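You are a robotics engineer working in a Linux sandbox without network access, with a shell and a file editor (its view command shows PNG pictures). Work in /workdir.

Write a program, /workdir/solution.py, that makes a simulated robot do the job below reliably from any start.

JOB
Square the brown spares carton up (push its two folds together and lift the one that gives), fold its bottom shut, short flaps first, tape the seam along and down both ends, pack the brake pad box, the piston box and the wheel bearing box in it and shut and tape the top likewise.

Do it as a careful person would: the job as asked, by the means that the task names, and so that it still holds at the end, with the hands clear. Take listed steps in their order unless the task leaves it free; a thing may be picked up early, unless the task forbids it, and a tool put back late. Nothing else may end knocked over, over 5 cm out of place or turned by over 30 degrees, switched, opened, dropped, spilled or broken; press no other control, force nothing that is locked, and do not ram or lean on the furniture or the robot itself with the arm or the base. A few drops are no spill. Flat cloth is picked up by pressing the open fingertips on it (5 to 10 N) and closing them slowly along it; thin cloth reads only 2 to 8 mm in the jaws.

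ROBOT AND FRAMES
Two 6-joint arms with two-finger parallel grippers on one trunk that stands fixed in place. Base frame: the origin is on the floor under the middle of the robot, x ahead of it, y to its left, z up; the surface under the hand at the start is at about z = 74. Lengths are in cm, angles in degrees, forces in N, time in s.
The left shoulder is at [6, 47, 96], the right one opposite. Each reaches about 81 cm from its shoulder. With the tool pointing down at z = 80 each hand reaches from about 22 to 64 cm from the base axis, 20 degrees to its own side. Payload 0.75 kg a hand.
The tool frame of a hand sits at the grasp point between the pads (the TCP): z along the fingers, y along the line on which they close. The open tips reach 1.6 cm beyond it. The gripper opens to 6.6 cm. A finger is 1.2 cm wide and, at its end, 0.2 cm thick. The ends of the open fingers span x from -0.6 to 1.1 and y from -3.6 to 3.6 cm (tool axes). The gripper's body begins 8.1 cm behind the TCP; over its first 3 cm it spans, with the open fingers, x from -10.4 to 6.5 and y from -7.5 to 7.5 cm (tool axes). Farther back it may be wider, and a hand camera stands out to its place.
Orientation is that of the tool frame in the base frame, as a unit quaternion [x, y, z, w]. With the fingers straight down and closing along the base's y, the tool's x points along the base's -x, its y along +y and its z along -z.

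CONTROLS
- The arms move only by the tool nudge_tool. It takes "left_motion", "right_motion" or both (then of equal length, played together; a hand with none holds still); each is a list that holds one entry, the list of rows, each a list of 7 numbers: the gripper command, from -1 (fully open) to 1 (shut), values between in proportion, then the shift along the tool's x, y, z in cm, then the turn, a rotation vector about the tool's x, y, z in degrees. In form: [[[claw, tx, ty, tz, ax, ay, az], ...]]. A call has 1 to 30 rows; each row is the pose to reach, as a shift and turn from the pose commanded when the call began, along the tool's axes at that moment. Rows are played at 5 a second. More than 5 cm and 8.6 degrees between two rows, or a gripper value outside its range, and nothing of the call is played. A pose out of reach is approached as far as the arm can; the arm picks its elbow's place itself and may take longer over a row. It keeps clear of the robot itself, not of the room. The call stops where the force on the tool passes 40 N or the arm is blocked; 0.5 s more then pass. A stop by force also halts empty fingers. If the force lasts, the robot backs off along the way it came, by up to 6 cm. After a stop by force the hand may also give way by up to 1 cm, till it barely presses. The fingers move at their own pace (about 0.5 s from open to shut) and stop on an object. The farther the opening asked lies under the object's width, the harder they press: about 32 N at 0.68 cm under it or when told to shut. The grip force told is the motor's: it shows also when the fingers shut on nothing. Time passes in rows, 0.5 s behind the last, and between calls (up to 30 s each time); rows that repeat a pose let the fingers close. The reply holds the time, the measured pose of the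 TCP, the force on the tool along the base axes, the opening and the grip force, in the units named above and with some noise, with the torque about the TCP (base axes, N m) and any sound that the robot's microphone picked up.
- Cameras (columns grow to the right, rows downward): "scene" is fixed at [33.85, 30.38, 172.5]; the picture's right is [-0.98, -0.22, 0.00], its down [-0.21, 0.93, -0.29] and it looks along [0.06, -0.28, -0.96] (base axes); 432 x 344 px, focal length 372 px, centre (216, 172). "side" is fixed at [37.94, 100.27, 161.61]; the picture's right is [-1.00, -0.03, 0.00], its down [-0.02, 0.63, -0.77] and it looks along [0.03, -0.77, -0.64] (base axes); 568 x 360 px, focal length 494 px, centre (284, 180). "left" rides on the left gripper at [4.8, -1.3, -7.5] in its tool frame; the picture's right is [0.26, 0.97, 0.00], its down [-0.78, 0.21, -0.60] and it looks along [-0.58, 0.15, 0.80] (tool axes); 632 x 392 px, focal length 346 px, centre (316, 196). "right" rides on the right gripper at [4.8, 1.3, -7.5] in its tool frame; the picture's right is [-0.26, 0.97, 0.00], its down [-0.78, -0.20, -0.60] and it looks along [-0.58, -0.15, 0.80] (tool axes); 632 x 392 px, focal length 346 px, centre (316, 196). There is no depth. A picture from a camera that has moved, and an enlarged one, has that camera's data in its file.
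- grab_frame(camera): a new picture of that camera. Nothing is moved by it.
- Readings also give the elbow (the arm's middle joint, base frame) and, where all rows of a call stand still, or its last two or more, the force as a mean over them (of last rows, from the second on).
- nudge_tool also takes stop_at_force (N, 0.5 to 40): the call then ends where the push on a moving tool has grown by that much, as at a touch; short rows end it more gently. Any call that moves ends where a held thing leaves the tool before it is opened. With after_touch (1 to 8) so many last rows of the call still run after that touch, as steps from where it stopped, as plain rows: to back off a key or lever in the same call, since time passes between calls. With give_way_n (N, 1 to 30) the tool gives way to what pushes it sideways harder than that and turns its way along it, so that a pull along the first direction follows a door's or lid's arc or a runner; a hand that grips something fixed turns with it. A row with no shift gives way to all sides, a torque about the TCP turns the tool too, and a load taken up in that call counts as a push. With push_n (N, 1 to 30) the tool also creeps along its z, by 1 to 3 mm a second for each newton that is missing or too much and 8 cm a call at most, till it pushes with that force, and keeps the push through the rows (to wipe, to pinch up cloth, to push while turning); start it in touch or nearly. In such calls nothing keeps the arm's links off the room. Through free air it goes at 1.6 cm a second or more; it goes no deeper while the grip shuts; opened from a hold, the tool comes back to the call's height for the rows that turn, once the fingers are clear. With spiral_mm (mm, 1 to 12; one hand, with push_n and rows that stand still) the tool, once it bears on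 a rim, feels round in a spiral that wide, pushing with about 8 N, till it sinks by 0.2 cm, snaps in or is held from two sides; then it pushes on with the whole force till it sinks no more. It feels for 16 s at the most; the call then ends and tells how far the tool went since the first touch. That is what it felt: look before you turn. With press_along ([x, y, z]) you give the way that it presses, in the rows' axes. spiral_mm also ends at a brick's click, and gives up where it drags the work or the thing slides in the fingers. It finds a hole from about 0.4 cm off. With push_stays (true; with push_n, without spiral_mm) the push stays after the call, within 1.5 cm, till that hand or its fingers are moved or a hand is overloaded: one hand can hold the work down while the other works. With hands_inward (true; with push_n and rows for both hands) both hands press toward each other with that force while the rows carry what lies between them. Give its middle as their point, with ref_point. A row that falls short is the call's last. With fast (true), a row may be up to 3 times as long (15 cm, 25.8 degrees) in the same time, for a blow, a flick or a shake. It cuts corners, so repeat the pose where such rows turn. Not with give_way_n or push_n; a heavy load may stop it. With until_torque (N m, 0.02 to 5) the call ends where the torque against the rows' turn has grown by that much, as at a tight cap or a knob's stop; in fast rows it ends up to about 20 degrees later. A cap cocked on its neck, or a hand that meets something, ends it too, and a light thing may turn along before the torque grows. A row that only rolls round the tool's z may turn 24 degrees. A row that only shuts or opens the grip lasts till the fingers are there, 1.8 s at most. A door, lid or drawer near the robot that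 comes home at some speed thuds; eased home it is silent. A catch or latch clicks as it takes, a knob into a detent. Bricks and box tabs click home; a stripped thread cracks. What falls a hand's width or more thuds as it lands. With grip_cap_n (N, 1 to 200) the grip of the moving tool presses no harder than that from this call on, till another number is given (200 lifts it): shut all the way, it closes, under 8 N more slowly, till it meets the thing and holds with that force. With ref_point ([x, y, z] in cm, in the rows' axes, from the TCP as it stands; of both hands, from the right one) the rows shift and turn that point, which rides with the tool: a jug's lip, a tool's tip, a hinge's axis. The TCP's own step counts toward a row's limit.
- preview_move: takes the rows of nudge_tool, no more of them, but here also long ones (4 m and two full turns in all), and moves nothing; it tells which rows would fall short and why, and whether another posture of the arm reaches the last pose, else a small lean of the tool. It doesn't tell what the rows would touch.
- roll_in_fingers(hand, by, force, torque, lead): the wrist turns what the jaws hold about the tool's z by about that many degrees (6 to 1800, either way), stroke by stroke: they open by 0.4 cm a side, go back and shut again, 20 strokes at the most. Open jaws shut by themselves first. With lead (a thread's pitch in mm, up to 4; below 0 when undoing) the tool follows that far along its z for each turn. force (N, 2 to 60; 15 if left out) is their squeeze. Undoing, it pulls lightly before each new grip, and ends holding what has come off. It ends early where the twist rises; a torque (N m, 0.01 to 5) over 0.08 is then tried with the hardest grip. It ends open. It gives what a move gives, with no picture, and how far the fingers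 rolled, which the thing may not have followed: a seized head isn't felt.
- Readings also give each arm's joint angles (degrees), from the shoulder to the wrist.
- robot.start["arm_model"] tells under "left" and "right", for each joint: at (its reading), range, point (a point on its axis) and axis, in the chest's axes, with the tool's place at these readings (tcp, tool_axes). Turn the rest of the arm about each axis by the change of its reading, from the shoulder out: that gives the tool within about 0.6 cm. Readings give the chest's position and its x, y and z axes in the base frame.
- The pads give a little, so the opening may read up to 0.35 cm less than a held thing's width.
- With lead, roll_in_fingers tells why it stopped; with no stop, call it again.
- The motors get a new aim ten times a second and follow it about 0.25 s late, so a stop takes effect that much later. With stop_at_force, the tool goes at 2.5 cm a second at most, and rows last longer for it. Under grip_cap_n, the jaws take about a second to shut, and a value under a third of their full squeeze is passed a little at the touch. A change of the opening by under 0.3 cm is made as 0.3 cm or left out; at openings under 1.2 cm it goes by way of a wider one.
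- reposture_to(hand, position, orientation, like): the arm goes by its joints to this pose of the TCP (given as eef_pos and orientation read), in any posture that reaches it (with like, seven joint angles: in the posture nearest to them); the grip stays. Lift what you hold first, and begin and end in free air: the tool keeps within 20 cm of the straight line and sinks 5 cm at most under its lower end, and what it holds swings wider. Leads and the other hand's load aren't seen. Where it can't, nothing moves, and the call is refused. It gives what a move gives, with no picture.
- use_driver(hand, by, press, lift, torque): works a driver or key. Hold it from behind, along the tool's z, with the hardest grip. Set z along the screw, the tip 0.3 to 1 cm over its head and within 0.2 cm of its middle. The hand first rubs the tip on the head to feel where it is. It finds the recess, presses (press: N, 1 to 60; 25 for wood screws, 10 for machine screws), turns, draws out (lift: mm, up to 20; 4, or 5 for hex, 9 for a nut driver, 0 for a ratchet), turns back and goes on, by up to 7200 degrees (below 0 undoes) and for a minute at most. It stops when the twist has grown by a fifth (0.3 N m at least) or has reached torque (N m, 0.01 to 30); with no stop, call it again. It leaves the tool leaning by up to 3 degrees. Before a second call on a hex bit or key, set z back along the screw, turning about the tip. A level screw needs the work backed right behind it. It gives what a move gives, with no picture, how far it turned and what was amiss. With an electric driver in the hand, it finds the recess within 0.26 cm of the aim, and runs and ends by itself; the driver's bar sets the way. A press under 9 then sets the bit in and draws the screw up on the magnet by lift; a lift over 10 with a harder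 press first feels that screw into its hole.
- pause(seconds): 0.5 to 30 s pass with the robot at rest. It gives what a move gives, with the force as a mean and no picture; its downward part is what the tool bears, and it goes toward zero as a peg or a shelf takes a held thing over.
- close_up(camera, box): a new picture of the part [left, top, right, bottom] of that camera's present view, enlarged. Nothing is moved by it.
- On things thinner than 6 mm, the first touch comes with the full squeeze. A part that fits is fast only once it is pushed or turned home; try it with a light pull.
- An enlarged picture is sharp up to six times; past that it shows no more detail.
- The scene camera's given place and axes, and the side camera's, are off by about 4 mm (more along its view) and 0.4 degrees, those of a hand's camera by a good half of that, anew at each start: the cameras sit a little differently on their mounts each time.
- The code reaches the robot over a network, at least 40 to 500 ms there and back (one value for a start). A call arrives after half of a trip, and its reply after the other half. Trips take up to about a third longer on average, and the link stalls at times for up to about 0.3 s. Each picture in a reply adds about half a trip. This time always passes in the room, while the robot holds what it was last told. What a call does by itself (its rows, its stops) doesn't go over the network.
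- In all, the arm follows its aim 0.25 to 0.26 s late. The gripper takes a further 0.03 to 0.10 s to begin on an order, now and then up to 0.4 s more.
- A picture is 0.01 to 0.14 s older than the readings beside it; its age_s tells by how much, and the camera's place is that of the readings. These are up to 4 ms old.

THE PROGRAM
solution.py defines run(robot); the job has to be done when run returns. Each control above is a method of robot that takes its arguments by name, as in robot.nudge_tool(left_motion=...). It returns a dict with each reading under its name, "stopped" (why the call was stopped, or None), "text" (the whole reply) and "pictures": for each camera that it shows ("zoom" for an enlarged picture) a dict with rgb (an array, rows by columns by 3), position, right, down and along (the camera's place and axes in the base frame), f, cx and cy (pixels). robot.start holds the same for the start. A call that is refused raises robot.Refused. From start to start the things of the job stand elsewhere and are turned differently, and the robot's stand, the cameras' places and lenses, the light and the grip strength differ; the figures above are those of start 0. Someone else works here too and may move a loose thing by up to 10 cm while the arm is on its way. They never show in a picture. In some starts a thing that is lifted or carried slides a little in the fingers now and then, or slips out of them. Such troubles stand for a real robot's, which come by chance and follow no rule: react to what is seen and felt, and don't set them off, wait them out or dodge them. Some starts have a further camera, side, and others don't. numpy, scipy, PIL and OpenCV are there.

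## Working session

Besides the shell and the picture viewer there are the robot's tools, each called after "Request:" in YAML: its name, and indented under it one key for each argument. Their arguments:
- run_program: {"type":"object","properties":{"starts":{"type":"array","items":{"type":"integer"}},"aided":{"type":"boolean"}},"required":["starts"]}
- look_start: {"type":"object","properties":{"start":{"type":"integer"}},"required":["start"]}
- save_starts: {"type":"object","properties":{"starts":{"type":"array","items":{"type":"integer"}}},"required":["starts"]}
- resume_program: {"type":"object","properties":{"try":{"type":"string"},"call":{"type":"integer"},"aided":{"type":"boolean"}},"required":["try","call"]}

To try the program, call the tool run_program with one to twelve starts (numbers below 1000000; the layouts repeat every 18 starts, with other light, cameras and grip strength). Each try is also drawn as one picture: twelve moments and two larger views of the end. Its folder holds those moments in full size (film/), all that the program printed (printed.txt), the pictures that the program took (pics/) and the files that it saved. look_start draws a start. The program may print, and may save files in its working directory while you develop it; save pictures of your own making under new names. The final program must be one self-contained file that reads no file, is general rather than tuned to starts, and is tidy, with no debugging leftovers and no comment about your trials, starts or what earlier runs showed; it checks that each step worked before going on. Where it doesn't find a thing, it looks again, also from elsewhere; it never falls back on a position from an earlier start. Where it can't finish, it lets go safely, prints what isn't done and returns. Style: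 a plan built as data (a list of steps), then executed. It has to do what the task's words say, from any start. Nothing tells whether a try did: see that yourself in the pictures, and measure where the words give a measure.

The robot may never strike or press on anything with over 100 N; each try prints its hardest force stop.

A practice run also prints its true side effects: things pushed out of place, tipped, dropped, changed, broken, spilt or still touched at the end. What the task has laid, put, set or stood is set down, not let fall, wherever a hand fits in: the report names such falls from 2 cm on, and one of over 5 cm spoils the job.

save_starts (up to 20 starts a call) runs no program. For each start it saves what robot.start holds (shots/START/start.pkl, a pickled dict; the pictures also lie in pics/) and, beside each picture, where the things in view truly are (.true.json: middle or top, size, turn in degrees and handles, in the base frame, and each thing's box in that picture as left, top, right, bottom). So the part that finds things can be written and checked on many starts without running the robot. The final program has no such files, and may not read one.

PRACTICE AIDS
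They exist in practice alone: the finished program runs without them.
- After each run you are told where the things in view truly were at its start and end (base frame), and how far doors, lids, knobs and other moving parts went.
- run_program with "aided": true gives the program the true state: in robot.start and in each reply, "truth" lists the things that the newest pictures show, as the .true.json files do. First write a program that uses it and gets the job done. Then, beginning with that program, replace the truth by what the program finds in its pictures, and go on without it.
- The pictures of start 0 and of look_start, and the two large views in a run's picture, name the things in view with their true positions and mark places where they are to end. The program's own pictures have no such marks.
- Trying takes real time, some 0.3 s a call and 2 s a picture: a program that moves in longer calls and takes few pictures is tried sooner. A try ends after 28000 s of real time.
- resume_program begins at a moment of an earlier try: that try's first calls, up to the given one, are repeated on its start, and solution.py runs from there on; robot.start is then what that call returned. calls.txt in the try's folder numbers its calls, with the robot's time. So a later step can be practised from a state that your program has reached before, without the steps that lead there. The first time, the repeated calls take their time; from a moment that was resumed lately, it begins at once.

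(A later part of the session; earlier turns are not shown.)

```bash
cd /workdir && cat src/h_find.py src/i_poses.py
```

```text
# --------------------------------------------------------------------------- finding things
# Places on the table to look at, in two rounds.
SURVEY = ([('right', 44, -52), ('left', 42, -2), ('left', 50, 16), ('left', 42, 34), ('right', 42, -16)],
          [('right', 56, -32), ('right', 34, -64), ('left', 32, 14), ('left', 56, 36), ('right', 54, 0)])
CLEARLY = 700                               # pixels by which another form has to fit better
GRID = np.stack([*np.mgrid[10:80, -70:75], np.full((70, 145), LEVEL)], axis=-1)


class Watcher(Looker):
    """Finds the things of the job by fitting their shapes to pictures of the hand cameras."""

    def __init__(self, robot):
        super().__init__(robot)
        self.carton, self.gun = Carton(CARTON, ['card'], Form(LYING, FLAT)), Gun(GUN, ['red', 'tape'], PLATE_DOWN)
        boxes = [Box(name, [colour], size) for name, (colour, size) in BOXES.items()]
        self.things = {thing.name: thing for thing in (self.carton, self.gun, *boxes)}
        self.bare = np.zeros(GRID.shape[:2], bool)

    @property
    def loose_boxes(self):
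        """The boxes that stand on the table."""
        return [self.things[name] for name in BOXES if name in self.blocks]

    def put(self, thing, spot, form=None):
        thing.spot, thing.form = spot, form or thing.form
        self.blocks[thing.name] = blocks_round(spot, thing.shape)

    def scores(self, thing, views, expected=()):
        """How each pixel speaks for the thing. What may hide it does not speak against it, and what may
        share its colour speaks for it only where it is expected."""
        others = [hull for name in self.things if name != thing.name for hull in hulls_of(self.blocks.get(name, []), 0.3)]
        scores = []
        for view in views:
            depth = ((np.vstack(expected) - view.place) @ view.axes[:, 2]).mean() if expected else np.inf
            before = cover(view, [hull for hull in others if ((hull - view.place) @ view.axes[:, 2]).min() < depth])
            score = likeness(view, thing.colours)
            score[(score < 0) & (view.hidden | before > 0) | (view.hidden > 0) & (view.tints[2] < 0.28)] = 0
            foreign = view.hidden | view.backdrop | cover(view, others)
            score[(score > 0) & (foreign > cv2.dilate(cover(view, expected), PLAY))] = 0
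            scores.append(filled(score) if thing.name in BOXES else score)
        return scores

    def match(self, thing, views):
        """Fits a thing where it was, and then wherever its colour shows. Tells whether it was found."""
        scores = self.scores(thing, views)

        def masks(form, x, y, direction):
            return [thing.mask(view, spot_at(x, y, direction, LEVEL), form) for view in views]

        def guesses():
            if thing.spot:
                yield thing.form, *thing.spot.middle[:2], heading(thing.spot.along)
            spots = [(view, patch) for view, score in zip(views, scores) for patch in patches(score)]
            middles = {form: np.vstack(thing.shape_of(form)).mean(0) for form in thing.likely}
            yield from sorted(((form, *(view.on_level(patch[None], LEVEL + middle[2])[0] - about_z(angle) @ middle)[:2], angle)
                               for (form, middle), (view, patch), angle in product(middles.items(), spots, thing.directions)),
                              key=lambda guess: -merit(scores, masks(*guess)))[:3 + len(middles)]

        for best, *guess in guesses():
            form, fits = None, {best: Fit(scores, partial(masks, best), guess, (1, 1, 4))}
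            while best != form:
                form, values = best, fits[best].values
                others = sorted(set(thing.variants(form)) - set(fits), key=lambda other: -merit(scores, masks(other, *values)))
                fits.update({other: Fit(scores, partial(masks, other), values, (0.5, 0.5, 2)) for other in others[:3]})
                best = max(fits, key=lambda other: fits[other].best + CLEARLY * (other == form))
            if self.convinces(thing, form, fits):
                self.put(thing, spot_at(*fits[form].values, LEVEL), form)
                thing.fresh = True
                return True
        return False

    def convinces(self, thing, form, fits):
        return fits[form].misfit < 0.12 and fits[form].firmness((0.6, 0.6, 4)) > thing.firmness

    def survey(self, things=None):
        """Looks the table over till the things are found."""
        missing, views = list(things or self.things.values()), []
        for places in SURVEY:
            for hand, x, y in places:
                views += self.views_over(hand, vec(x, y, LEVEL))
            missing = [thing for thing in missing if not self.match(thing, views)]
            self.map_table(views)
            if not missing:
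                self.blocks.pop('unknown', None)
                return views
        raise Trouble(f'the {missing[0].name} was not found')

    def locate(self, thing, more=()):
        """Looks at a thing from above, and elsewhere if it is not there. Returns the views."""
        hands = HANDS if thing is self.carton else ['left' if thing.spot.middle[1] > 0 else 'right']
        for swing, height in ((0, 40), (-35, 46)):
            target = thing.spot.at(*np.vstack(thing.shape).mean(0))
            views = [view for hand in hands for view in self.views_over(hand, target, height, 15, swing * SIDES[hand])]
            if views and self.match(thing, [*views, *more]):
                for box in self.loose_boxes if thing is self.carton else []:
                    box.fresh = box.fresh and not self.doubted(box, views)
                return [*views, *more]
        return self.survey([thing])

    def measure_wall(self, views):
        """Fits the angle of the lying carton's walls finely, to close pictures of its two folds."""
        carton = self.carton
        scores = self.scores(carton, views, carton.spot.holds(carton.shape))

        def placed(along, wall):
            return Spot(carton.spot.at(along), carton.spot.along), carton.form._replace(wall=wall)

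        def masks(*values):
            return [carton.mask(view, *placed(*values)) for view in views]

        self.put(carton, *placed(*Fit(scores, masks, (0, carton.form.wall), (0.2, 1.5)).values))

    def rule_out(self, views, **angles):
        """Tells whether the views speak against these angles of the carton's flaps."""
        carton, scores = self.carton, self.scores(self.carton, views)
        seen, other = (merit(scores, [carton.mask(view, carton.spot, form) for view in views])
                       for form in (carton.form, carton.form._replace(**angles)))
        return seen - other > 120

    def see(self, thing):
        if not thing.fresh:
            self.locate(thing)

    def confirm(self, thing, *hands):
        """Checks, from where the hands stand, that a thing has not been moved. Returns the views."""
        thing.fresh, views = False, [self.snap(hand) for hand in hands]
        if self.doubted(thing, views):
            raise Trouble(f'the {thing.name} is not where it was seen')
        return views

    def doubted(self, thing, views):
        wrong, seen = self.dissent(thing, views)
        return wrong > 0.08 * seen + 100

    def dissent(self, thing, views):
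        """How many pixels speak plainly against the thing's place, and how many show anything of that place."""
        scores = self.scores(thing, views, thing.spot.holds(thing.shape))

        def counts(form):
            wrong = seen = 0
            for view, score in zip(views, scores):
                inside = thing.mask(view, thing.spot, form)
                wrong += (score[cv2.erode(inside, PLAY) > 0] < -0.5).sum() + (score[cv2.dilate(inside, PLAY) == 0] > 0.5).sum()
                seen += (np.abs(score[inside > 0]) > 0.5).sum()
            return wrong, seen

        return min(map(counts, [thing.form] + thing.variants(thing.form) * (thing is self.carton)))

    def see_hold(self, hand):
        """Finds how the held thing sits now: it may have slid and swung between the pads. Returns the change."""
        arm, view = self.arms[hand], self.snap(hand)
        hold, (p, R) = arm.hold, view.tool
        if self.width(hand) < 1:
            raise Trouble(f'the {hold.thing.name} has slipped from the fingers')

        def placed(hulls, along=0, up=0, swing=0, give=0, aside=0):
            return [p + hold.moved(along, up, swing).points(hull + aside * Y) @ (R @ turn(X, give)).T for hull in hulls]

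        def whole(*values):
            return [cover(view, placed(hold.thing.shape, *values))]

        def handle_and_roll(*values):
            plate, handle, roll = (cover(view, placed(hulls, *values)) for hulls in ([PLATE], HANDLE, ROLL))
            return [np.uint8(handle > plate), np.uint8(roll > plate | handle)]

        def doubt(along, up, swing, give, aside):
            """The picture tells little of a slide along the line of sight, and things seldom slide."""
            if hold.thing is self.gun:
                return 250 * np.square(hold.pinch + (along, 0, up) - PINCH).sum()
            return np.square([along, up, give, aside]) @ (400, 400, 10, 3000)

        if hold.thing is self.gun:
            tape = likeness(view, ['tape'])
            scores, masks = [redness(view), tape * ((tape > 0) | (view.tints[2] < 1.1))], handle_and_roll
        else:
            scores, masks = self.scores(hold.thing, [view], placed(hold.thing.shape)), whole
        fit = max((Fit(scores, masks, (0, 0, swing, 0, 0), (0.3, 0.3, 3, 1, 0.1), doubt) for swing in (0, -9, 9)),
                  key=lambda fit: fit.best)
        self.last_fit = fit
        if fit.misfit > 0.2:
            raise Trouble(f'the {hold.thing.name} could not be made out in the fingers')
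        arm.hold = hold.moved(*fit.values[:3])
        return fit.values[:3]

    def map_table(self, views):
        """Notes where the table top shows, or has a thing of the job on it."""
        things = [hull for name in self.things for hull in hulls_of(self.blocks.get(name, []), 1)]
        for view in views:
            _, strength, light = view.tints
            plain = (strength < 0.06) & (light > 0.8) & (view.hidden == 0) & (view.backdrop == 0)
            plain = np.uint8(plain) | cover(view, things)
            self.bare |= cv2.remap(plain, np.float32(view.pixels(GRID)), None, cv2.INTER_NEAREST) > 0

    def table_round(self, points):
        """How far the table is known to reach beyond all of these points."""
        patch = cv2.connectedComponents(cv2.morphologyEx(np.uint8(self.bare), cv2.MORPH_CLOSE, np.ones((3, 3))))[1]
        table = np.pad(np.uint8(patch == np.bincount(patch[patch > 0]).argmax()), 1)
        cells = np.clip(np.rint(points - GRID[0, 0])[:, :2].astype(int) + 1, 0, np.array(table.shape) - 1)
        return cv2.distanceTransform(table, cv2.DIST_L2, 5)[tuple(cells.T)].min()

# --------------------------------------------------------------------------- poses of the hands at the work
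LEAD = vec(0, 0, 1.7)                       # the front corner of leaning fingertips
PAD = vec(0.8, 0, 1.7)                      # where leaning fingertips bear on something level
GRIP, NOSE = vec(1.6, 0, 2.9), vec(24.75, 0, 0)     # where the fingers take the gun, and the edge on which it tilts
PIVOT = 108                                 # the gun's angle in the fingers at work


def on_flat(point, spot, lift=0, force=None):
    """The open fingertips on the flat carton, upright so that they do not slip."""
    return Way(spot.at(*point, 1 + lift), leaning(spot.across, 0), OPEN, force, TIP)


def at_folds(front, wall, push=0, gap=0, lift=0):
    """Shut fingertips in the two folds of the lying carton, whose walls stand at that angle to its lower long wall."""
    lean, under = np.interp(wall, [20, 85], [24, 54]), np.interp(wall, [FLAT, 12, 60, 90], [-0.1, -0.35, -0.35, 0])
    return {'left': Way(front.at(-10.6 - 0.2 * sin(wall) - gap, 0, sin(lean) - 0.2 + lift), leaning(front.along, lean),
                        SHUT, push * front.along - min(push, 1.5) * Z, LEAD),
            'right': Way(front.at(10.6 + 15 * cos(wall) + gap, 0, 15 * sin(wall) + under + lift), leaning(-front.along, 30),
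                         SHUT, -push * front.along, LEAD)}


def past_square(hinge, angle, push=3.5):
    """The left fingertips lift the long wall about its hinge while the right ones pin the short wall upright."""
    wall = hinge.along * cos(angle) - Z * sin(angle)
    return {'left': Way(hinge.at(up=0.45) - 21.3 * wall, leaning(hinge.along, 54), SHUT, push * wall, LEAD),
            'right': Way(hinge.at(up=15.15), leaning(-hinge.along, 30), SHUT, -9 * Z, LEAD)}


def between_hands(spot, height, roll=0, gap=0, push=0, lean=86):
    """Both hands with spread fingertips on the carton's short walls, rolled about its length."""
    return {hand: Way(spot.at(-side * (10.9 + gap), 0, height), turn(-spot.along, roll) @ leaning(side * spot.along, lean),
                      claw_for(3.3), side * push * spot.along, TIP) for hand, side in SIDES.items()}


def on_short_flaps(body, flap, angle, reach, lift=0, push=0, roll=0, gap=6.6, wall=90):
    """The open hands on the short flaps: with both fingertips (flap 0), or astride a long flap (-1 front, 1 back).
    The tips meet a steep flap end on, where they do not slip."""
    ways = {}
    for hand, side in SIDES.items():
        inward = about_z(wall - 90) @ body.along * side
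        normal, outward = Z * sin(angle) - inward * cos(angle), inward * sin(angle) + Z * cos(angle)
        R = leaning(inward, np.clip(96 - angle, 55, 88))
        outer = flap * np.sign(R[:, 1] @ body.across)
        ways[hand] = Way(body.at(-side * 10.67, flap * 2.48, 4.7) + reach * outward + (0.3 + lift) * normal,
                         R @ about_z(outer * roll), claw_for(gap), -push * normal, vec(0.6, -outer * (gap / 2 + 0.1), 1.7))
    return ways


def on_long_flap(body, flap, along, reach, angle, lift=0, push=0):
    """A point on the outside of a long flap, and a push there."""
    inward = -flap * body.across
    normal, outward = Z * sin(angle) - inward * cos(angle), inward * sin(angle) + Z * cos(angle)
    return body.at(along, flap * 7.68, 5.05) + reach * outward + (0.25 + lift) * normal, -push * normal


def holding(body, along=0.3, across=1.3, lift=0, push=15):
    """The shut left fingers, camera up, lying across the seam from the front."""
    skew, lean = (np.interp(across, [-6.2, -1], ends) for ends in ([32, 18], [42, 63]))
    R = leaning(body.along * sin(skew) + body.across * cos(skew), lean) @ about_z(180)
    return Way(body.at(along, across, 5.3 + lift), R, SHUT, -push * Z, LEAD)


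def on_gun(spot, grip, tilt, lean, lift=0):
    """The hand at that point of the gun while the gun stands on its nose, tilted up by that angle."""
    return Way(spot.at(*NOSE + about_y(tilt) @ (grip - NOSE) + lift * Z), leaning(spot.along, lean))


def with_roller(hold, body, along, up, slant, push=(0, 0), across=0):
    """The gun's roller at a place measured from the seam's middle, the handle ahead by the slant.
    Allows for the give of the grip, and of the wrist, which sets the roller aside."""
    force = push[0] * body.along + push[1] * Z
    u, v = -Z * cos(slant) - body.along * sin(slant), Z * sin(slant) - body.along * cos(slant)
    R = np.column_stack([u, v, cross(u, v)]) @ hold.axes.T
    roller, middle = hold.points(ROLLER), hold.points(GUN_MIDDLE)
    moment = (cross(R @ roller, -force) + cross(R @ middle, -9.81 * GUN_MASS * Z)) @ cross(u, v) / 100
    give = turn(hold.axes[:, 2], np.sign(moment) * np.interp(abs(moment), [0, 0.5, 0.9, 1.3, 2.5], [0, 1.8, 5.5, 7, 8]))
    across += np.interp(along, [-11, -8, 12], [0.65, 0.15, 0.35]) + np.interp(push[0], [-5, 0], [-0.4, 0])
    return Way(body.at(along, across, 5.25 + up), R @ give.T, SHUT, force, give @ roller)


def on_box(spot, lean, ahead, height, tilt=0):
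    """Ways to a box along the open fingers, and up with it. A tilt to the side reaches farther."""
    R, p = turn(spot.along, tilt) @ leaning(spot.along, lean), spot.at(ahead, 0, height + 2 * abs(sin(tilt)))
    return [Way(p - 7 * R[:, 2], R, OPEN), Way(p, R), Way(p + 6 * Z, R)]


def with_box(hold, spot):
    """Ways down to the spot with a held box, and away from it along the fingers."""
    R = spot.axes @ hold.axes.T
    return [Way(spot.at(*hold.pinch) + shift, R, at=PIN) for shift in (5 * Z, 1.5 * Z, -0.05 * Z, Z - 6 * R[:, 2])]
```

```bash
cd /workdir && cat dev/dev6.py dev/mk.sh dev/final.sh dev/calls.py; ls runs | tail -20
```

```text
# ---------------------------------------------------------------- dev helpers
import pickle, os, sys, time, traceback
from PIL import Image
np.set_printoptions(precision=2, suppress=True, linewidth=160)
_LOG = open('log.txt', 'w'); _VIEWS = open('views2.pkl', 'wb'); _print = print
def print(*a): _LOG.write(' '.join(str(x) for x in a) + '\n'); _LOG.flush()
def fm(v, n=1): return '(' + ' '.join(f'{x:.{n}f}' for x in np.ravel(v)).replace('-0 ', '0 ') + ')'
FROM = None; MARKS = True; UNTIL = 99; KEEP = True
class Dev(Job):
    def __init__(s, robot):
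        s.truth = {}; s.hist = {}; s.mem = {}; s.nview = 0; s.tag = ''; s.vlog = []; s.stepno = 0
        if FROM: robot.start['pictures'] = pickle.load(open('/workdir/shots/0/start.pkl', 'rb'))['pictures']
        super().__init__(robot)
        if FROM:
            t = robot.start['clock']; import glob; hist = min((pickle.load(open(f, 'rb')) for f in glob.glob(f'/workdir/runs/{FROM}*/state.pkl')), key=lambda h: min([abs(x - t) + sum(np.abs(a.read - s.arms[n].read).sum() for n, a in pickle.loads(h[x])['arms'].items()) for x in h if abs(x - t) < 3] + [1e9]))
            k = min(hist, key=lambda x: abs(x - t)); tr = s.truth; fresh = s.things; s.__dict__.update(pickle.loads(hist[k])); s.truth.update(tr)
            for n, th in s.things.items():
                th.__class__ = type(fresh[n]); th.colours = fresh[n].colours
                if n == CARTON and isinstance(th.form.wall, str): th.form = Form(th.form.stance, 90, *{'open': (0, 0, 0), 'front in': (85, 28, 0), 'folded': (85, 28, 28), 'pressed': (85, 51, 51), 'shut': (85, 90, 90)}[th.form.wall])
            s.hist = {a: v for a, v in hist.items() if a <= k}; print('resumed', t, k); s.take(robot.start)
    def note(s, r):
        for t in r.get('truth', []) or []: s.truth[t['name'].replace('brown spares carton', 'C').replace('red tape', 'tape')] = dict(t, seen=getattr(s,'reply',r)['clock'])
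        ex = [f'{k}={r[k]}' for k in r if 'cx and cy' not in k and not k.startswith(('stops so', 'left_', 'right_', 'chest', 'left joints', 'right joints')) and k not in ('stopped', 'text', 'clock', 'truth', 'pictures', 'arm_model', 'taken')]
        if r.get('stopped'): ex = [e[:90] for e in ex] + [h[0] + fm(r[h + '_contact_force'], 0) + fm(r[h + '_moment']) + fm(r[h + '_joint angles'], 0) + fm(r[h + '_eef_pos']) for h in HANDS]
        if ex: print('   >>', r.get('clock'), ex)
    def take(s, r):
        s.note(r); return super().take(r)
    def save(s):
        s.hist[s.reply['clock']] = pickle.dumps({k: v for k, v in s.__dict__.items() if k not in ('robot', 'reply', 'hist', 'vlog', 'last_fit')})
    def dump(s):
        pickle.dump(s.hist, open('state.pkl', 'wb'))
        if KEEP: pickle.dump(dict(bare=s.bare), _VIEWS); _VIEWS.flush()
    def snap(s, hand):
        robot = s.robot
        class Tap:
            def grab_frame(_, **k): r = robot.grab_frame(**k); s.note(r); return r
        s.robot = Tap()
        try: v = super().snap(hand)
        finally: s.robot = robot
        f = sys._getframe(1); names = []
        while f and len(names) < 6: names.append(f.f_code.co_name); f = f.f_back
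        s.tag = next((n for n in names if n in ('calibrate', 'survey', 'locate', 'confirm', 'see_hold', 'end_views')), '')
        s.nview += 1
        if KEEP and s.tag != 'calibrate': pickle.dump(dict(n=s.nview, tag=s.tag, t=s.reply['clock'], view=v, truth=dict(s.truth), blocks=dict(s.blocks), hold=s.arms[hand].hold, things={n: (t.spot, t.form) for n, t in s.things.items()}), _VIEWS); _VIEWS.flush()
        if s.tag != 'calibrate': Image.fromarray(v.rgb).save(f'v{s.nview:03d}{s.tag[:4]}{hand[0]}.jpg', quality=85)
        return v
    def pic(s, cam, name=None, box=None):
        r = s.robot.grab_frame(camera=cam) if box is None else s.robot.close_up(camera=cam, box=[int(b) for b in box]); s.note(r)
        p = r['pictures'][cam if box is None else 'zoom']
        if name: Image.fromarray(p['rgb']).save(name + '.png')
        return p
    def zoom(s, cam, Xp, half, name=None):
        p = s.mem.get(cam)
        if p is None: p = s.mem[cam] = {k: (v.shape if k == 'rgb' else v) for k, v in s.pic(cam).items()}
        d = np.asarray(Xp) - p['position']; z = d @ p['along']; u = p['cx'] + p['f'] * (d @ p['right']) / z; v = p['cy'] + p['f'] * (d @ p['down']) / z
        H, W = p['rgb'][:2]; r = half * p['f'] / z; rw = r * W / H
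        try: return s.pic(cam, name, [max(0, u - rw), max(0, v - r), min(W, u + rw), min(H, v + r)])
        except s.robot.Refused: return s.pic(cam, name)
    def true_pose(s, name):
        T = s.truth
        if name == CARTON:
            if 'C' in T and 'C back wall' in T: return (vec(*T['C']['centre']) + T['C back wall']['centre']) / 2, T['C']['yaw']
        elif name in T: return vec(*(T[name]['handles'][0] if name == GUN else T[name]['centre'])), T[name]['yaw']
    def flaps(s):
        T = s.truth; o = 'W' + fm([T['C ' + k]['now'] for k in ('left wall', 'right wall') if 'C ' + k in T][:1], 0)
        for e in ('bottom', 'top'): o += ' ' + e[0] + fm([T.get(f'C {k} {e} flap', {'now': np.nan})['now'] for k in ('left', 'right', 'front', 'back')], 0)
        return o if 'C' in T else ''
    def convinces(s, thing, form, fits):
        ok = super().convinces(thing, form, fits); f = fits[form]; tp = s.true_pose(thing.name)
        e = '' if tp is None else 'err' + fm([*(f.values[:2] - tp[0][:2]), wrap(f.values[2] - tp[1], 180)], 2)
        rest = sorted((g.best - f.best, k) for k, g in fits.items() if k != form)[-1:]
        print(f"  [{s.reply['clock']:.0f}] v{s.nview} {'ok ' if ok else 'NO '}{thing.name[:6]} {fm(form[1:], 0) if thing.name == CARTON else '' if form == thing.form else form} {fm(f.values)} {e} mis {f.misfit:.3f} firm {f.firmness((.6, .6, 4)):.0f}",
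              *[f'next {fm(k[1:], 0)} {d:.0f} {s.flaps()}' for d, k in rest if thing.name == CARTON])
        return ok
    def dissent(s, thing, views):
        wrong, seen = super().dissent(thing, views)
        tp = s.true_pose(thing.name); e = '' if tp is None else 'err' + fm([*(thing.spot.middle - tp[0])[:2], wrap(heading(thing.spot.along) - tp[1], 180)], 2)
        print(f"  [{s.reply['clock']:.0f}] v{s.nview} confirm {thing.name[:6]} {wrong}/{seen} {e}"); return wrong, seen
    def see_hold(s, hand):
        try: return super().see_hold(hand)
        finally:
            a = s.arms[hand]; f = s.__dict__.get('last_fit'); p, R = a.pose; n = a.hold.thing.name; o = ''
            if n in s.truth:
                t = s.truth[n]; own = vec(0, 0, 2.9) if n == GUN else vec(0, 0, a.hold.thing.form[2] / 2); tp = s.true_pose(n)[0]
                o = 'err' + fm(a.hold.points(own) - R.T @ (tp - p))
                if n == GUN: d = R.T @ (vec(*t['centre']) - tp); o += f' piv {a.hold.pivot:.1f} true {heading((-d[0], d[2])):.1f}'
            if f: print(f"  [{s.reply['clock']:.0f}] v{s.nview} hold {n[:6]} {fm(f.values)} mis {f.misfit:.3f} w {s.width(hand)} {o}")
    def locate(s, thing, more=()):
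        v = super().locate(thing, more)
        if not any(a.hold or a.force.any() for a in s.arms.values()): s.save()
        return v
    def rule_out(s, views, **angles):
        c = s.carton; sc = s.scores(c, views)
        a, b = (merit(sc, [cover(v, c.spot.holds(c.shape_of(f))) for v in views]) for f in (c.form, c.form._replace(**angles)))
        print('  rule out', angles, round(a - b)); return super().rule_out(views, **angles)
    def shut_flaps(s): super().shut_flaps(); s.pic('scene'); s.state('shut', 'l')
    def tape_shows(s):
        r = super().tape_shows(); print('  tape', r); return r
    def state(s, tag='', hands=''):
        o = f'  [{s.reply["clock"]:.1f}] {tag} '; tp = s.true_pose(CARTON)
        if tp: o += f"C{fm(tp[0])} y{tp[1]:.0f} " + s.flaps()
        for h in hands:
            h = {'l': 'left', 'r': 'right'}[h]; a = s.arms[h]; p, R = a.pose_of(a.aim); m = a.point(a.at)
            o += f" |{h[0]} e{fm(m - p - R @ a.at)} F{fm(s.reply.get(h + '_mean force', s.reply[h + '_contact_force']), 0)}"
        print(o.replace('-0)', '0)'))
    def mark(s, tag):
        a = s.arms['right']; r = a.point(a.at); o = ''
        if MARKS:
            s.n = getattr(s, 'n', 0) + 1; s.zoom('scene', r if a.hold else s.carton.spot.at(up=6), 16 if a.hold else 20, f'm{s.n:02d}{tag}')
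            if GUN in s.truth and a.hold:
                t = s.truth[GUN]; H = vec(*t['handles'][0]); d = unit(t['centre'] - H); w = unit(cross(d, a.pose[1][:, 1])); u = turn(w, -10.25) @ d
                c, y = s.true_pose(CARTON); b = spot_at(*c[:2], -90 + wrap(y + 90, 180), c[2] + 5.25)
                o = 'roller' + fm((H + 23.75 * u - 3.55 * cross(w, u) - b.middle) @ b.axes) + ' slant %.0f' % math.degrees(math.atan2(-u @ b.along, -u[2]))
        s.state(tag + ' ' + o, 'lr')
def main(b):
    while b.stepno < min(len(PLAN), UNTIL):
        step = PLAN[b.stepno]; b.save(); print(f"== {b.stepno} [{b.reply['clock']:.1f}] {step.words}")
        if not carry_out(b, step): print('GAVE UP'); b.recover(); break
        b.stepno += 1
    b.save(); _print('reached step', b.stepno, 'of', len(PLAN))
def run(robot):
    import types; m = types.ModuleType(__name__); m.__dict__.update(globals()); sys.modules[__name__] = m
    b = Dev(robot); t = time.time()
    try: main(b)
    except Trouble as e: print('TROUBLE', e, traceback.format_exc()[-500:])
    except Exception as e: print('CRASH', traceback.format_exc()[-1500:])
    print('real', round(time.time() - t), 'clock', b.reply['clock']); b.dump()
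#!/bin/bash
# mk.sh [python lines...] : dev build
cd /workdir; cat src/[a-y]_*.py dev/dev6.py > solution.py; for a in "$@"; do if [ -f "$a" ]; then cat "$a"; else echo "$a"; fi >> solution.py; done; python3 -m py_compile solution.py && echo ok
#!/bin/bash
# the final program: src without the dev hooks
cd /workdir; cat src/*.py | grep -v 'self\.mark(\|self\.last_' > solution.py; python3 -m py_compile solution.py && python3 -m pyflakes solution.py 2>/dev/null; wc solution.py; awk 'length>130' solution.py | wc -l
import sys,re
R='/workdir/runs/'+sys.argv[1]; C=[(int(l.split()[0]),float(l.split()[1]),l.split()[3]) for l in open(R+'/calls.txt') if l[0].isdigit()]
for l in open(R+'/log.txt'):
    m=re.match(r'== (\d+) \[([\d.]+)\] (.*)',l)
    if m: t=float(m[2]); print('\n'+m[1],m[3][:14],'call',[n for n,c,k in C if abs(c-t)<0.06][:1],end='; ')
    m=re.match(r'  \[(\d+)\] v(\d+) ok (\w+)',l)
    if m and len(sys.argv)>2: t=float(m[1]); print(m[3][:4],m[1],[n for n,c,k in C if abs(c-t)<0.9 and k=='grab_frame'][-1:],end=' ')
print()
127_start110
128_start110
129_start110
130_start110
131_start107
131_start110
131_start111
132_start100
133_start110
134_start110
135_start110
136_start110
137_start112
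137_start113
137_start114
137_start115
138_start100
138_start110
138_start111
138_start112
```

```bash
cd /workdir && python3 dev/calls.py 138_start100 x; grep -n "slipped\|Trouble\|== " runs/138_start100/log.txt | head -40; awk '/== 11/,0' runs/138_start100/log.txt | head -50 | cut -c1-200
```

```text
0 calibrate the  call []; 
1 find the thing call [44]; cart 113 [61] tape 113 [61] brak 113 [61] pist 113 [61] whee 113 [61] 
2 square the car call [60]; brak 152 [78] pist 189 [96] whee 227 [115] cart 256 [130] cart 330 [158] 
3 stand it botto call [157]; cart 376 [176] 
4 fold its botto call [175]; cart 425 [195] cart 482 [212] cart 535 [229] 
5 tape its botto call [228]; cart 583 [249] cart 621 [268] cart 770 [330] 
6 turn it over call [329]; cart 828 [351] 
7 pack the brake call [350]; brak 838 [355] cart 868 [371] cart 871 [377] brak 881 [381] cart 930 [404] 
8 pack the pisto call [403]; cart 933 [410] pist 937 [413] cart 984 [437] 
9 pack the wheel call [436]; cart 990 [443] whee 998 [446] cart 1044 [468] 
10 fold its top s call [467]; 
11 tape its top call [467]; cart 1078 [482] tape 1083 [485] cart 1129 [505] cart 1167 [523] cart 1220 [550] cart 1303 [602] cart 1386 [654] cart 1469 [706] cart 1553 [758] cart 1636 [810] cart 1720 [862] 
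1:== 0 [0.0] calibrate the arms
2:== 1 [81.0] find the things
8:== 2 [113.1] square the carton up
35:== 3 [329.5] stand it bottom up
41:== 4 [375.7] fold its bottom shut
64:== 5 [534.6] tape its bottom
114:== 6 [770.0] turn it over
120:== 7 [827.8] pack the brake pad box
124:Trouble at "pack the brake pad box": stopped in row 4 (left hand): the held thing left the tool; the commanded pose is now the measured one
131:== 8 [929.5] pack the piston box
137:== 9 [984.4] pack the wheel bearing box
143:== 10 [1043.9] fold its top shut
144:== 11 [1043.9] tape its top
162:Trouble at "tape its top": stopped in row 9 (right hand): the held thing left the tool; the commanded pose is now the measured one
187:Trouble at "tape its top": the tape gun was not found
212:Trouble at "tape its top": the tape gun was not found
237:Trouble at "tape its top": the tape gun was not found
262:Trouble at "tape its top": the tape gun was not found
287:Trouble at "tape its top": the tape gun was not found
312:Trouble at "tape its top": the tape gun was not found
337:Trouble at "tape its top": the tape gun was not found
== 11 [1043.9] tape its top
  [1078] v102 ok carton (90 85 90 90) (40.7 0.7 -88.6) err(0.26 0.46 -0.63) mis 0.048 firm 1526 next (90 85 90 51) -1106 W(90) b(90 90 90 90) t(0 2 0 1)
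  rule out {'back': 28} 3022
  rule out {'back': 51} 1152
  tape False (1.09 0.99 1.00)
  [1083] v103 ok tape g  (39.5 -64.6 -1.3) err(0.09 0.35 -0.26) mis 0.032 firm 610
  [1102] v105 confirm carton 0/128829 err(0.26 0.46 -0.63)
  [1129] v107 ok carton (90 85 90 90) (39.4 -15.7 -100.9) err(0.19 0.28 0.08) mis 0.018 firm 1691 next (90 85 90 28) -302 W(90) b(90 90 90 90) t(1 1 0 1)
  [1148] v109 confirm carton 2888/75790 err(0.19 0.28 0.08)
  [1153.3] pressed  C(39.2 -15.9 79.2) y-101 W(90) b(90 90 90 90) t(1 1 0 3) |l e(0.3 0.3 -0.4) F(0 -1 9) |r e(-0.5 -0.1 -0.8) F(1 0 2)
  [1167] v111 ok carton (90 85 90 90) (39.3 -15.5 -101.2) err(0.05 0.41 -0.22) mis 0.051 firm 1162 next (90 85 51 90) 50 W(90) b(90 90 90 90) t(1 1 0 -5)
  rule out {'back': 28} 1143
  rule out {'back': 51} 434
  [1166.8] shut C(39.2 -15.9 79.2) y-101 W(90) b(90 90 90 90) t(1 1 0 -5) |l e(-0.2 0.7 -2.9) F(2 -6 12)
  [1172] v112 confirm tape g 486/36124 err(0.09 0.35 -0.26)
  [1181] v113 hold tape g (-0.1 -0.4 -2.3 -1.0 0.0) mis 0.043 w 2.16 err(-0.5 0.2 0.4) piv 92.7 true 93.1
  [1184] v114 hold tape g (0.4 -0.0 2.4 0.3 0.1) mis 0.018 w 2.16 err(-0.5 0.3 0.4) piv 110.4 true 111.3
   >> 1187.3 ['heard=thud', 'stopped in row 9 (right hand)=the held thing left the tool; the commanded pose is now the ', 'l(0 2 2)(0.1 0.3 0.1)(70 54 0 53 -60 43 -103)(40.1 -13.7 89.3)', 'r(0 0 1)(0.
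Trouble at "tape its top": stopped in row 9 (right hand): the held thing left the tool; the commanded pose is now the measured one
  [1220] v118 ok carton (90 85 90 90) (39.4 -15.7 -101.1) err(0.16 0.30 -0.08) mis 0.038 firm 1974 next (90 85 90 51) -1179 W(90) b(90 90 90 90) t(1 1 0 -1)
  rule out {'back': 28} 2193
  rule out {'back': 51} 1197
  tape False (1.02 0.99 0.99)
  [1224] v119 NO tape g  (39.8 -52.7 -17.9) err(-14.59 -12.22 61.05) mis 0.360 firm 32
  [1224] v119 NO tape g  (58.5 -41.4 -123.5) err(4.07 -0.89 -44.55) mis 0.156 firm 123
  [1224] v119 NO tape g  (58.6 -41.5 -124.5) err(4.23 -1.04 -45.46) mis 0.156 firm 132
  [1224] v119 NO tape g  (58.5 -41.3 -123.7) err(4.06 -0.77 -44.68) mis 0.159 firm 113
  [1224] v119 NO tape g  (61.7 -64.6 114.3) err(7.35 -24.12 13.33) mis 0.282 firm 79
  [1228] v120 NO tape g  (38.0 -62.4 7.8) err(-16.25 -22.02 87.77) mis 0.392 firm 91
  [1228] v120 NO tape g  (53.3 -41.4 -101.2) err(-0.99 -1.04 -21.21) mis 0.235 firm 51
  [1228] v120 NO tape g  (61.8 -64.6 116.9) err(7.50 -24.23 16.86) mis 0.288 firm 70
  [1228] v120 NO tape g  (53.1 -41.2 -100.8) err(-1.20 -0.84 -20.80) mis 0.231 firm 36
  [1228] v120 NO tape g  (39.8 -49.4 -34.5) err(-14.52 -9.03 45.50) mis 0.346 firm 43
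  [1253] v125 NO tape g  (41.8 -59.6 13.7) err(-13.54 -19.52 -85.26) mis 0.347 firm 126
  [1253] v125 NO tape g  (61.5 -64.7 112.3) err(6.16 -24.56 13.30) mis 0.313 firm 173
  [1253] v125 NO tape g  (65.4 -50.5 -178.2) err(10.13 -10.42 82.76) mis 0.325 firm 58
  [1253] v125 NO tape g  (40.3 -52.8 -17.0) err(-15.01 -12.68 64.04) mis 0.345 firm 108
  [1253] v125 NO tape g  (66.0 -51.2 179.0) err(10.72 -11.12 80.01) mis 0.317 firm 43
  [1271] v130 NO tape g  (36.2 -54.9 -6.8) err(-19.55 -15.14 74.18) mis 0.375 firm 172
  [1271] v130 NO tape g  (64.6 -50.2 -178.9) err(8.84 -10.37 82.06) mis 0.373 firm 68
  [1271] v130 NO tape g  (64.5 -50.9 -181.1) err(8.70 -11.06 79.91) mis 0.373 firm 101
  [1271] v130 NO tape g  (54.1 -40.6 -111.3) err(-1.65 -0.78 -30.33) mis 0.370 firm 160
  [1271] v130 NO tape g  (59.3 -65.2 106.7) err(3.55 -25.37 7.74) mis 0.386 firm 194
Trouble at "tape its top": the tape gun was not found
  [1303] v134 ok carton (90 85 90 90) (39.4 -15.7 -100.8) err(0.17 0.29 0.16) mis 0.045 firm 2037 next (90 85 90 51) -1072 W(90) b(90 90 90 90) t(1 1 0 -1)
  rule out {'back': 28} 1903
  rule out {'back': 51} 1174
  tape False (1.00 0.99 1.00)
  [1307] v135 NO tape g  (55.0 -50.6 62.4) err(-2.37 -11.46 -34.59) mis 0.262 firm 51
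  [1307] v135 NO tape g  (62.4 -62.3 114.7) err(5.00 -23.16 17.72) mis 0.354 firm 65
```

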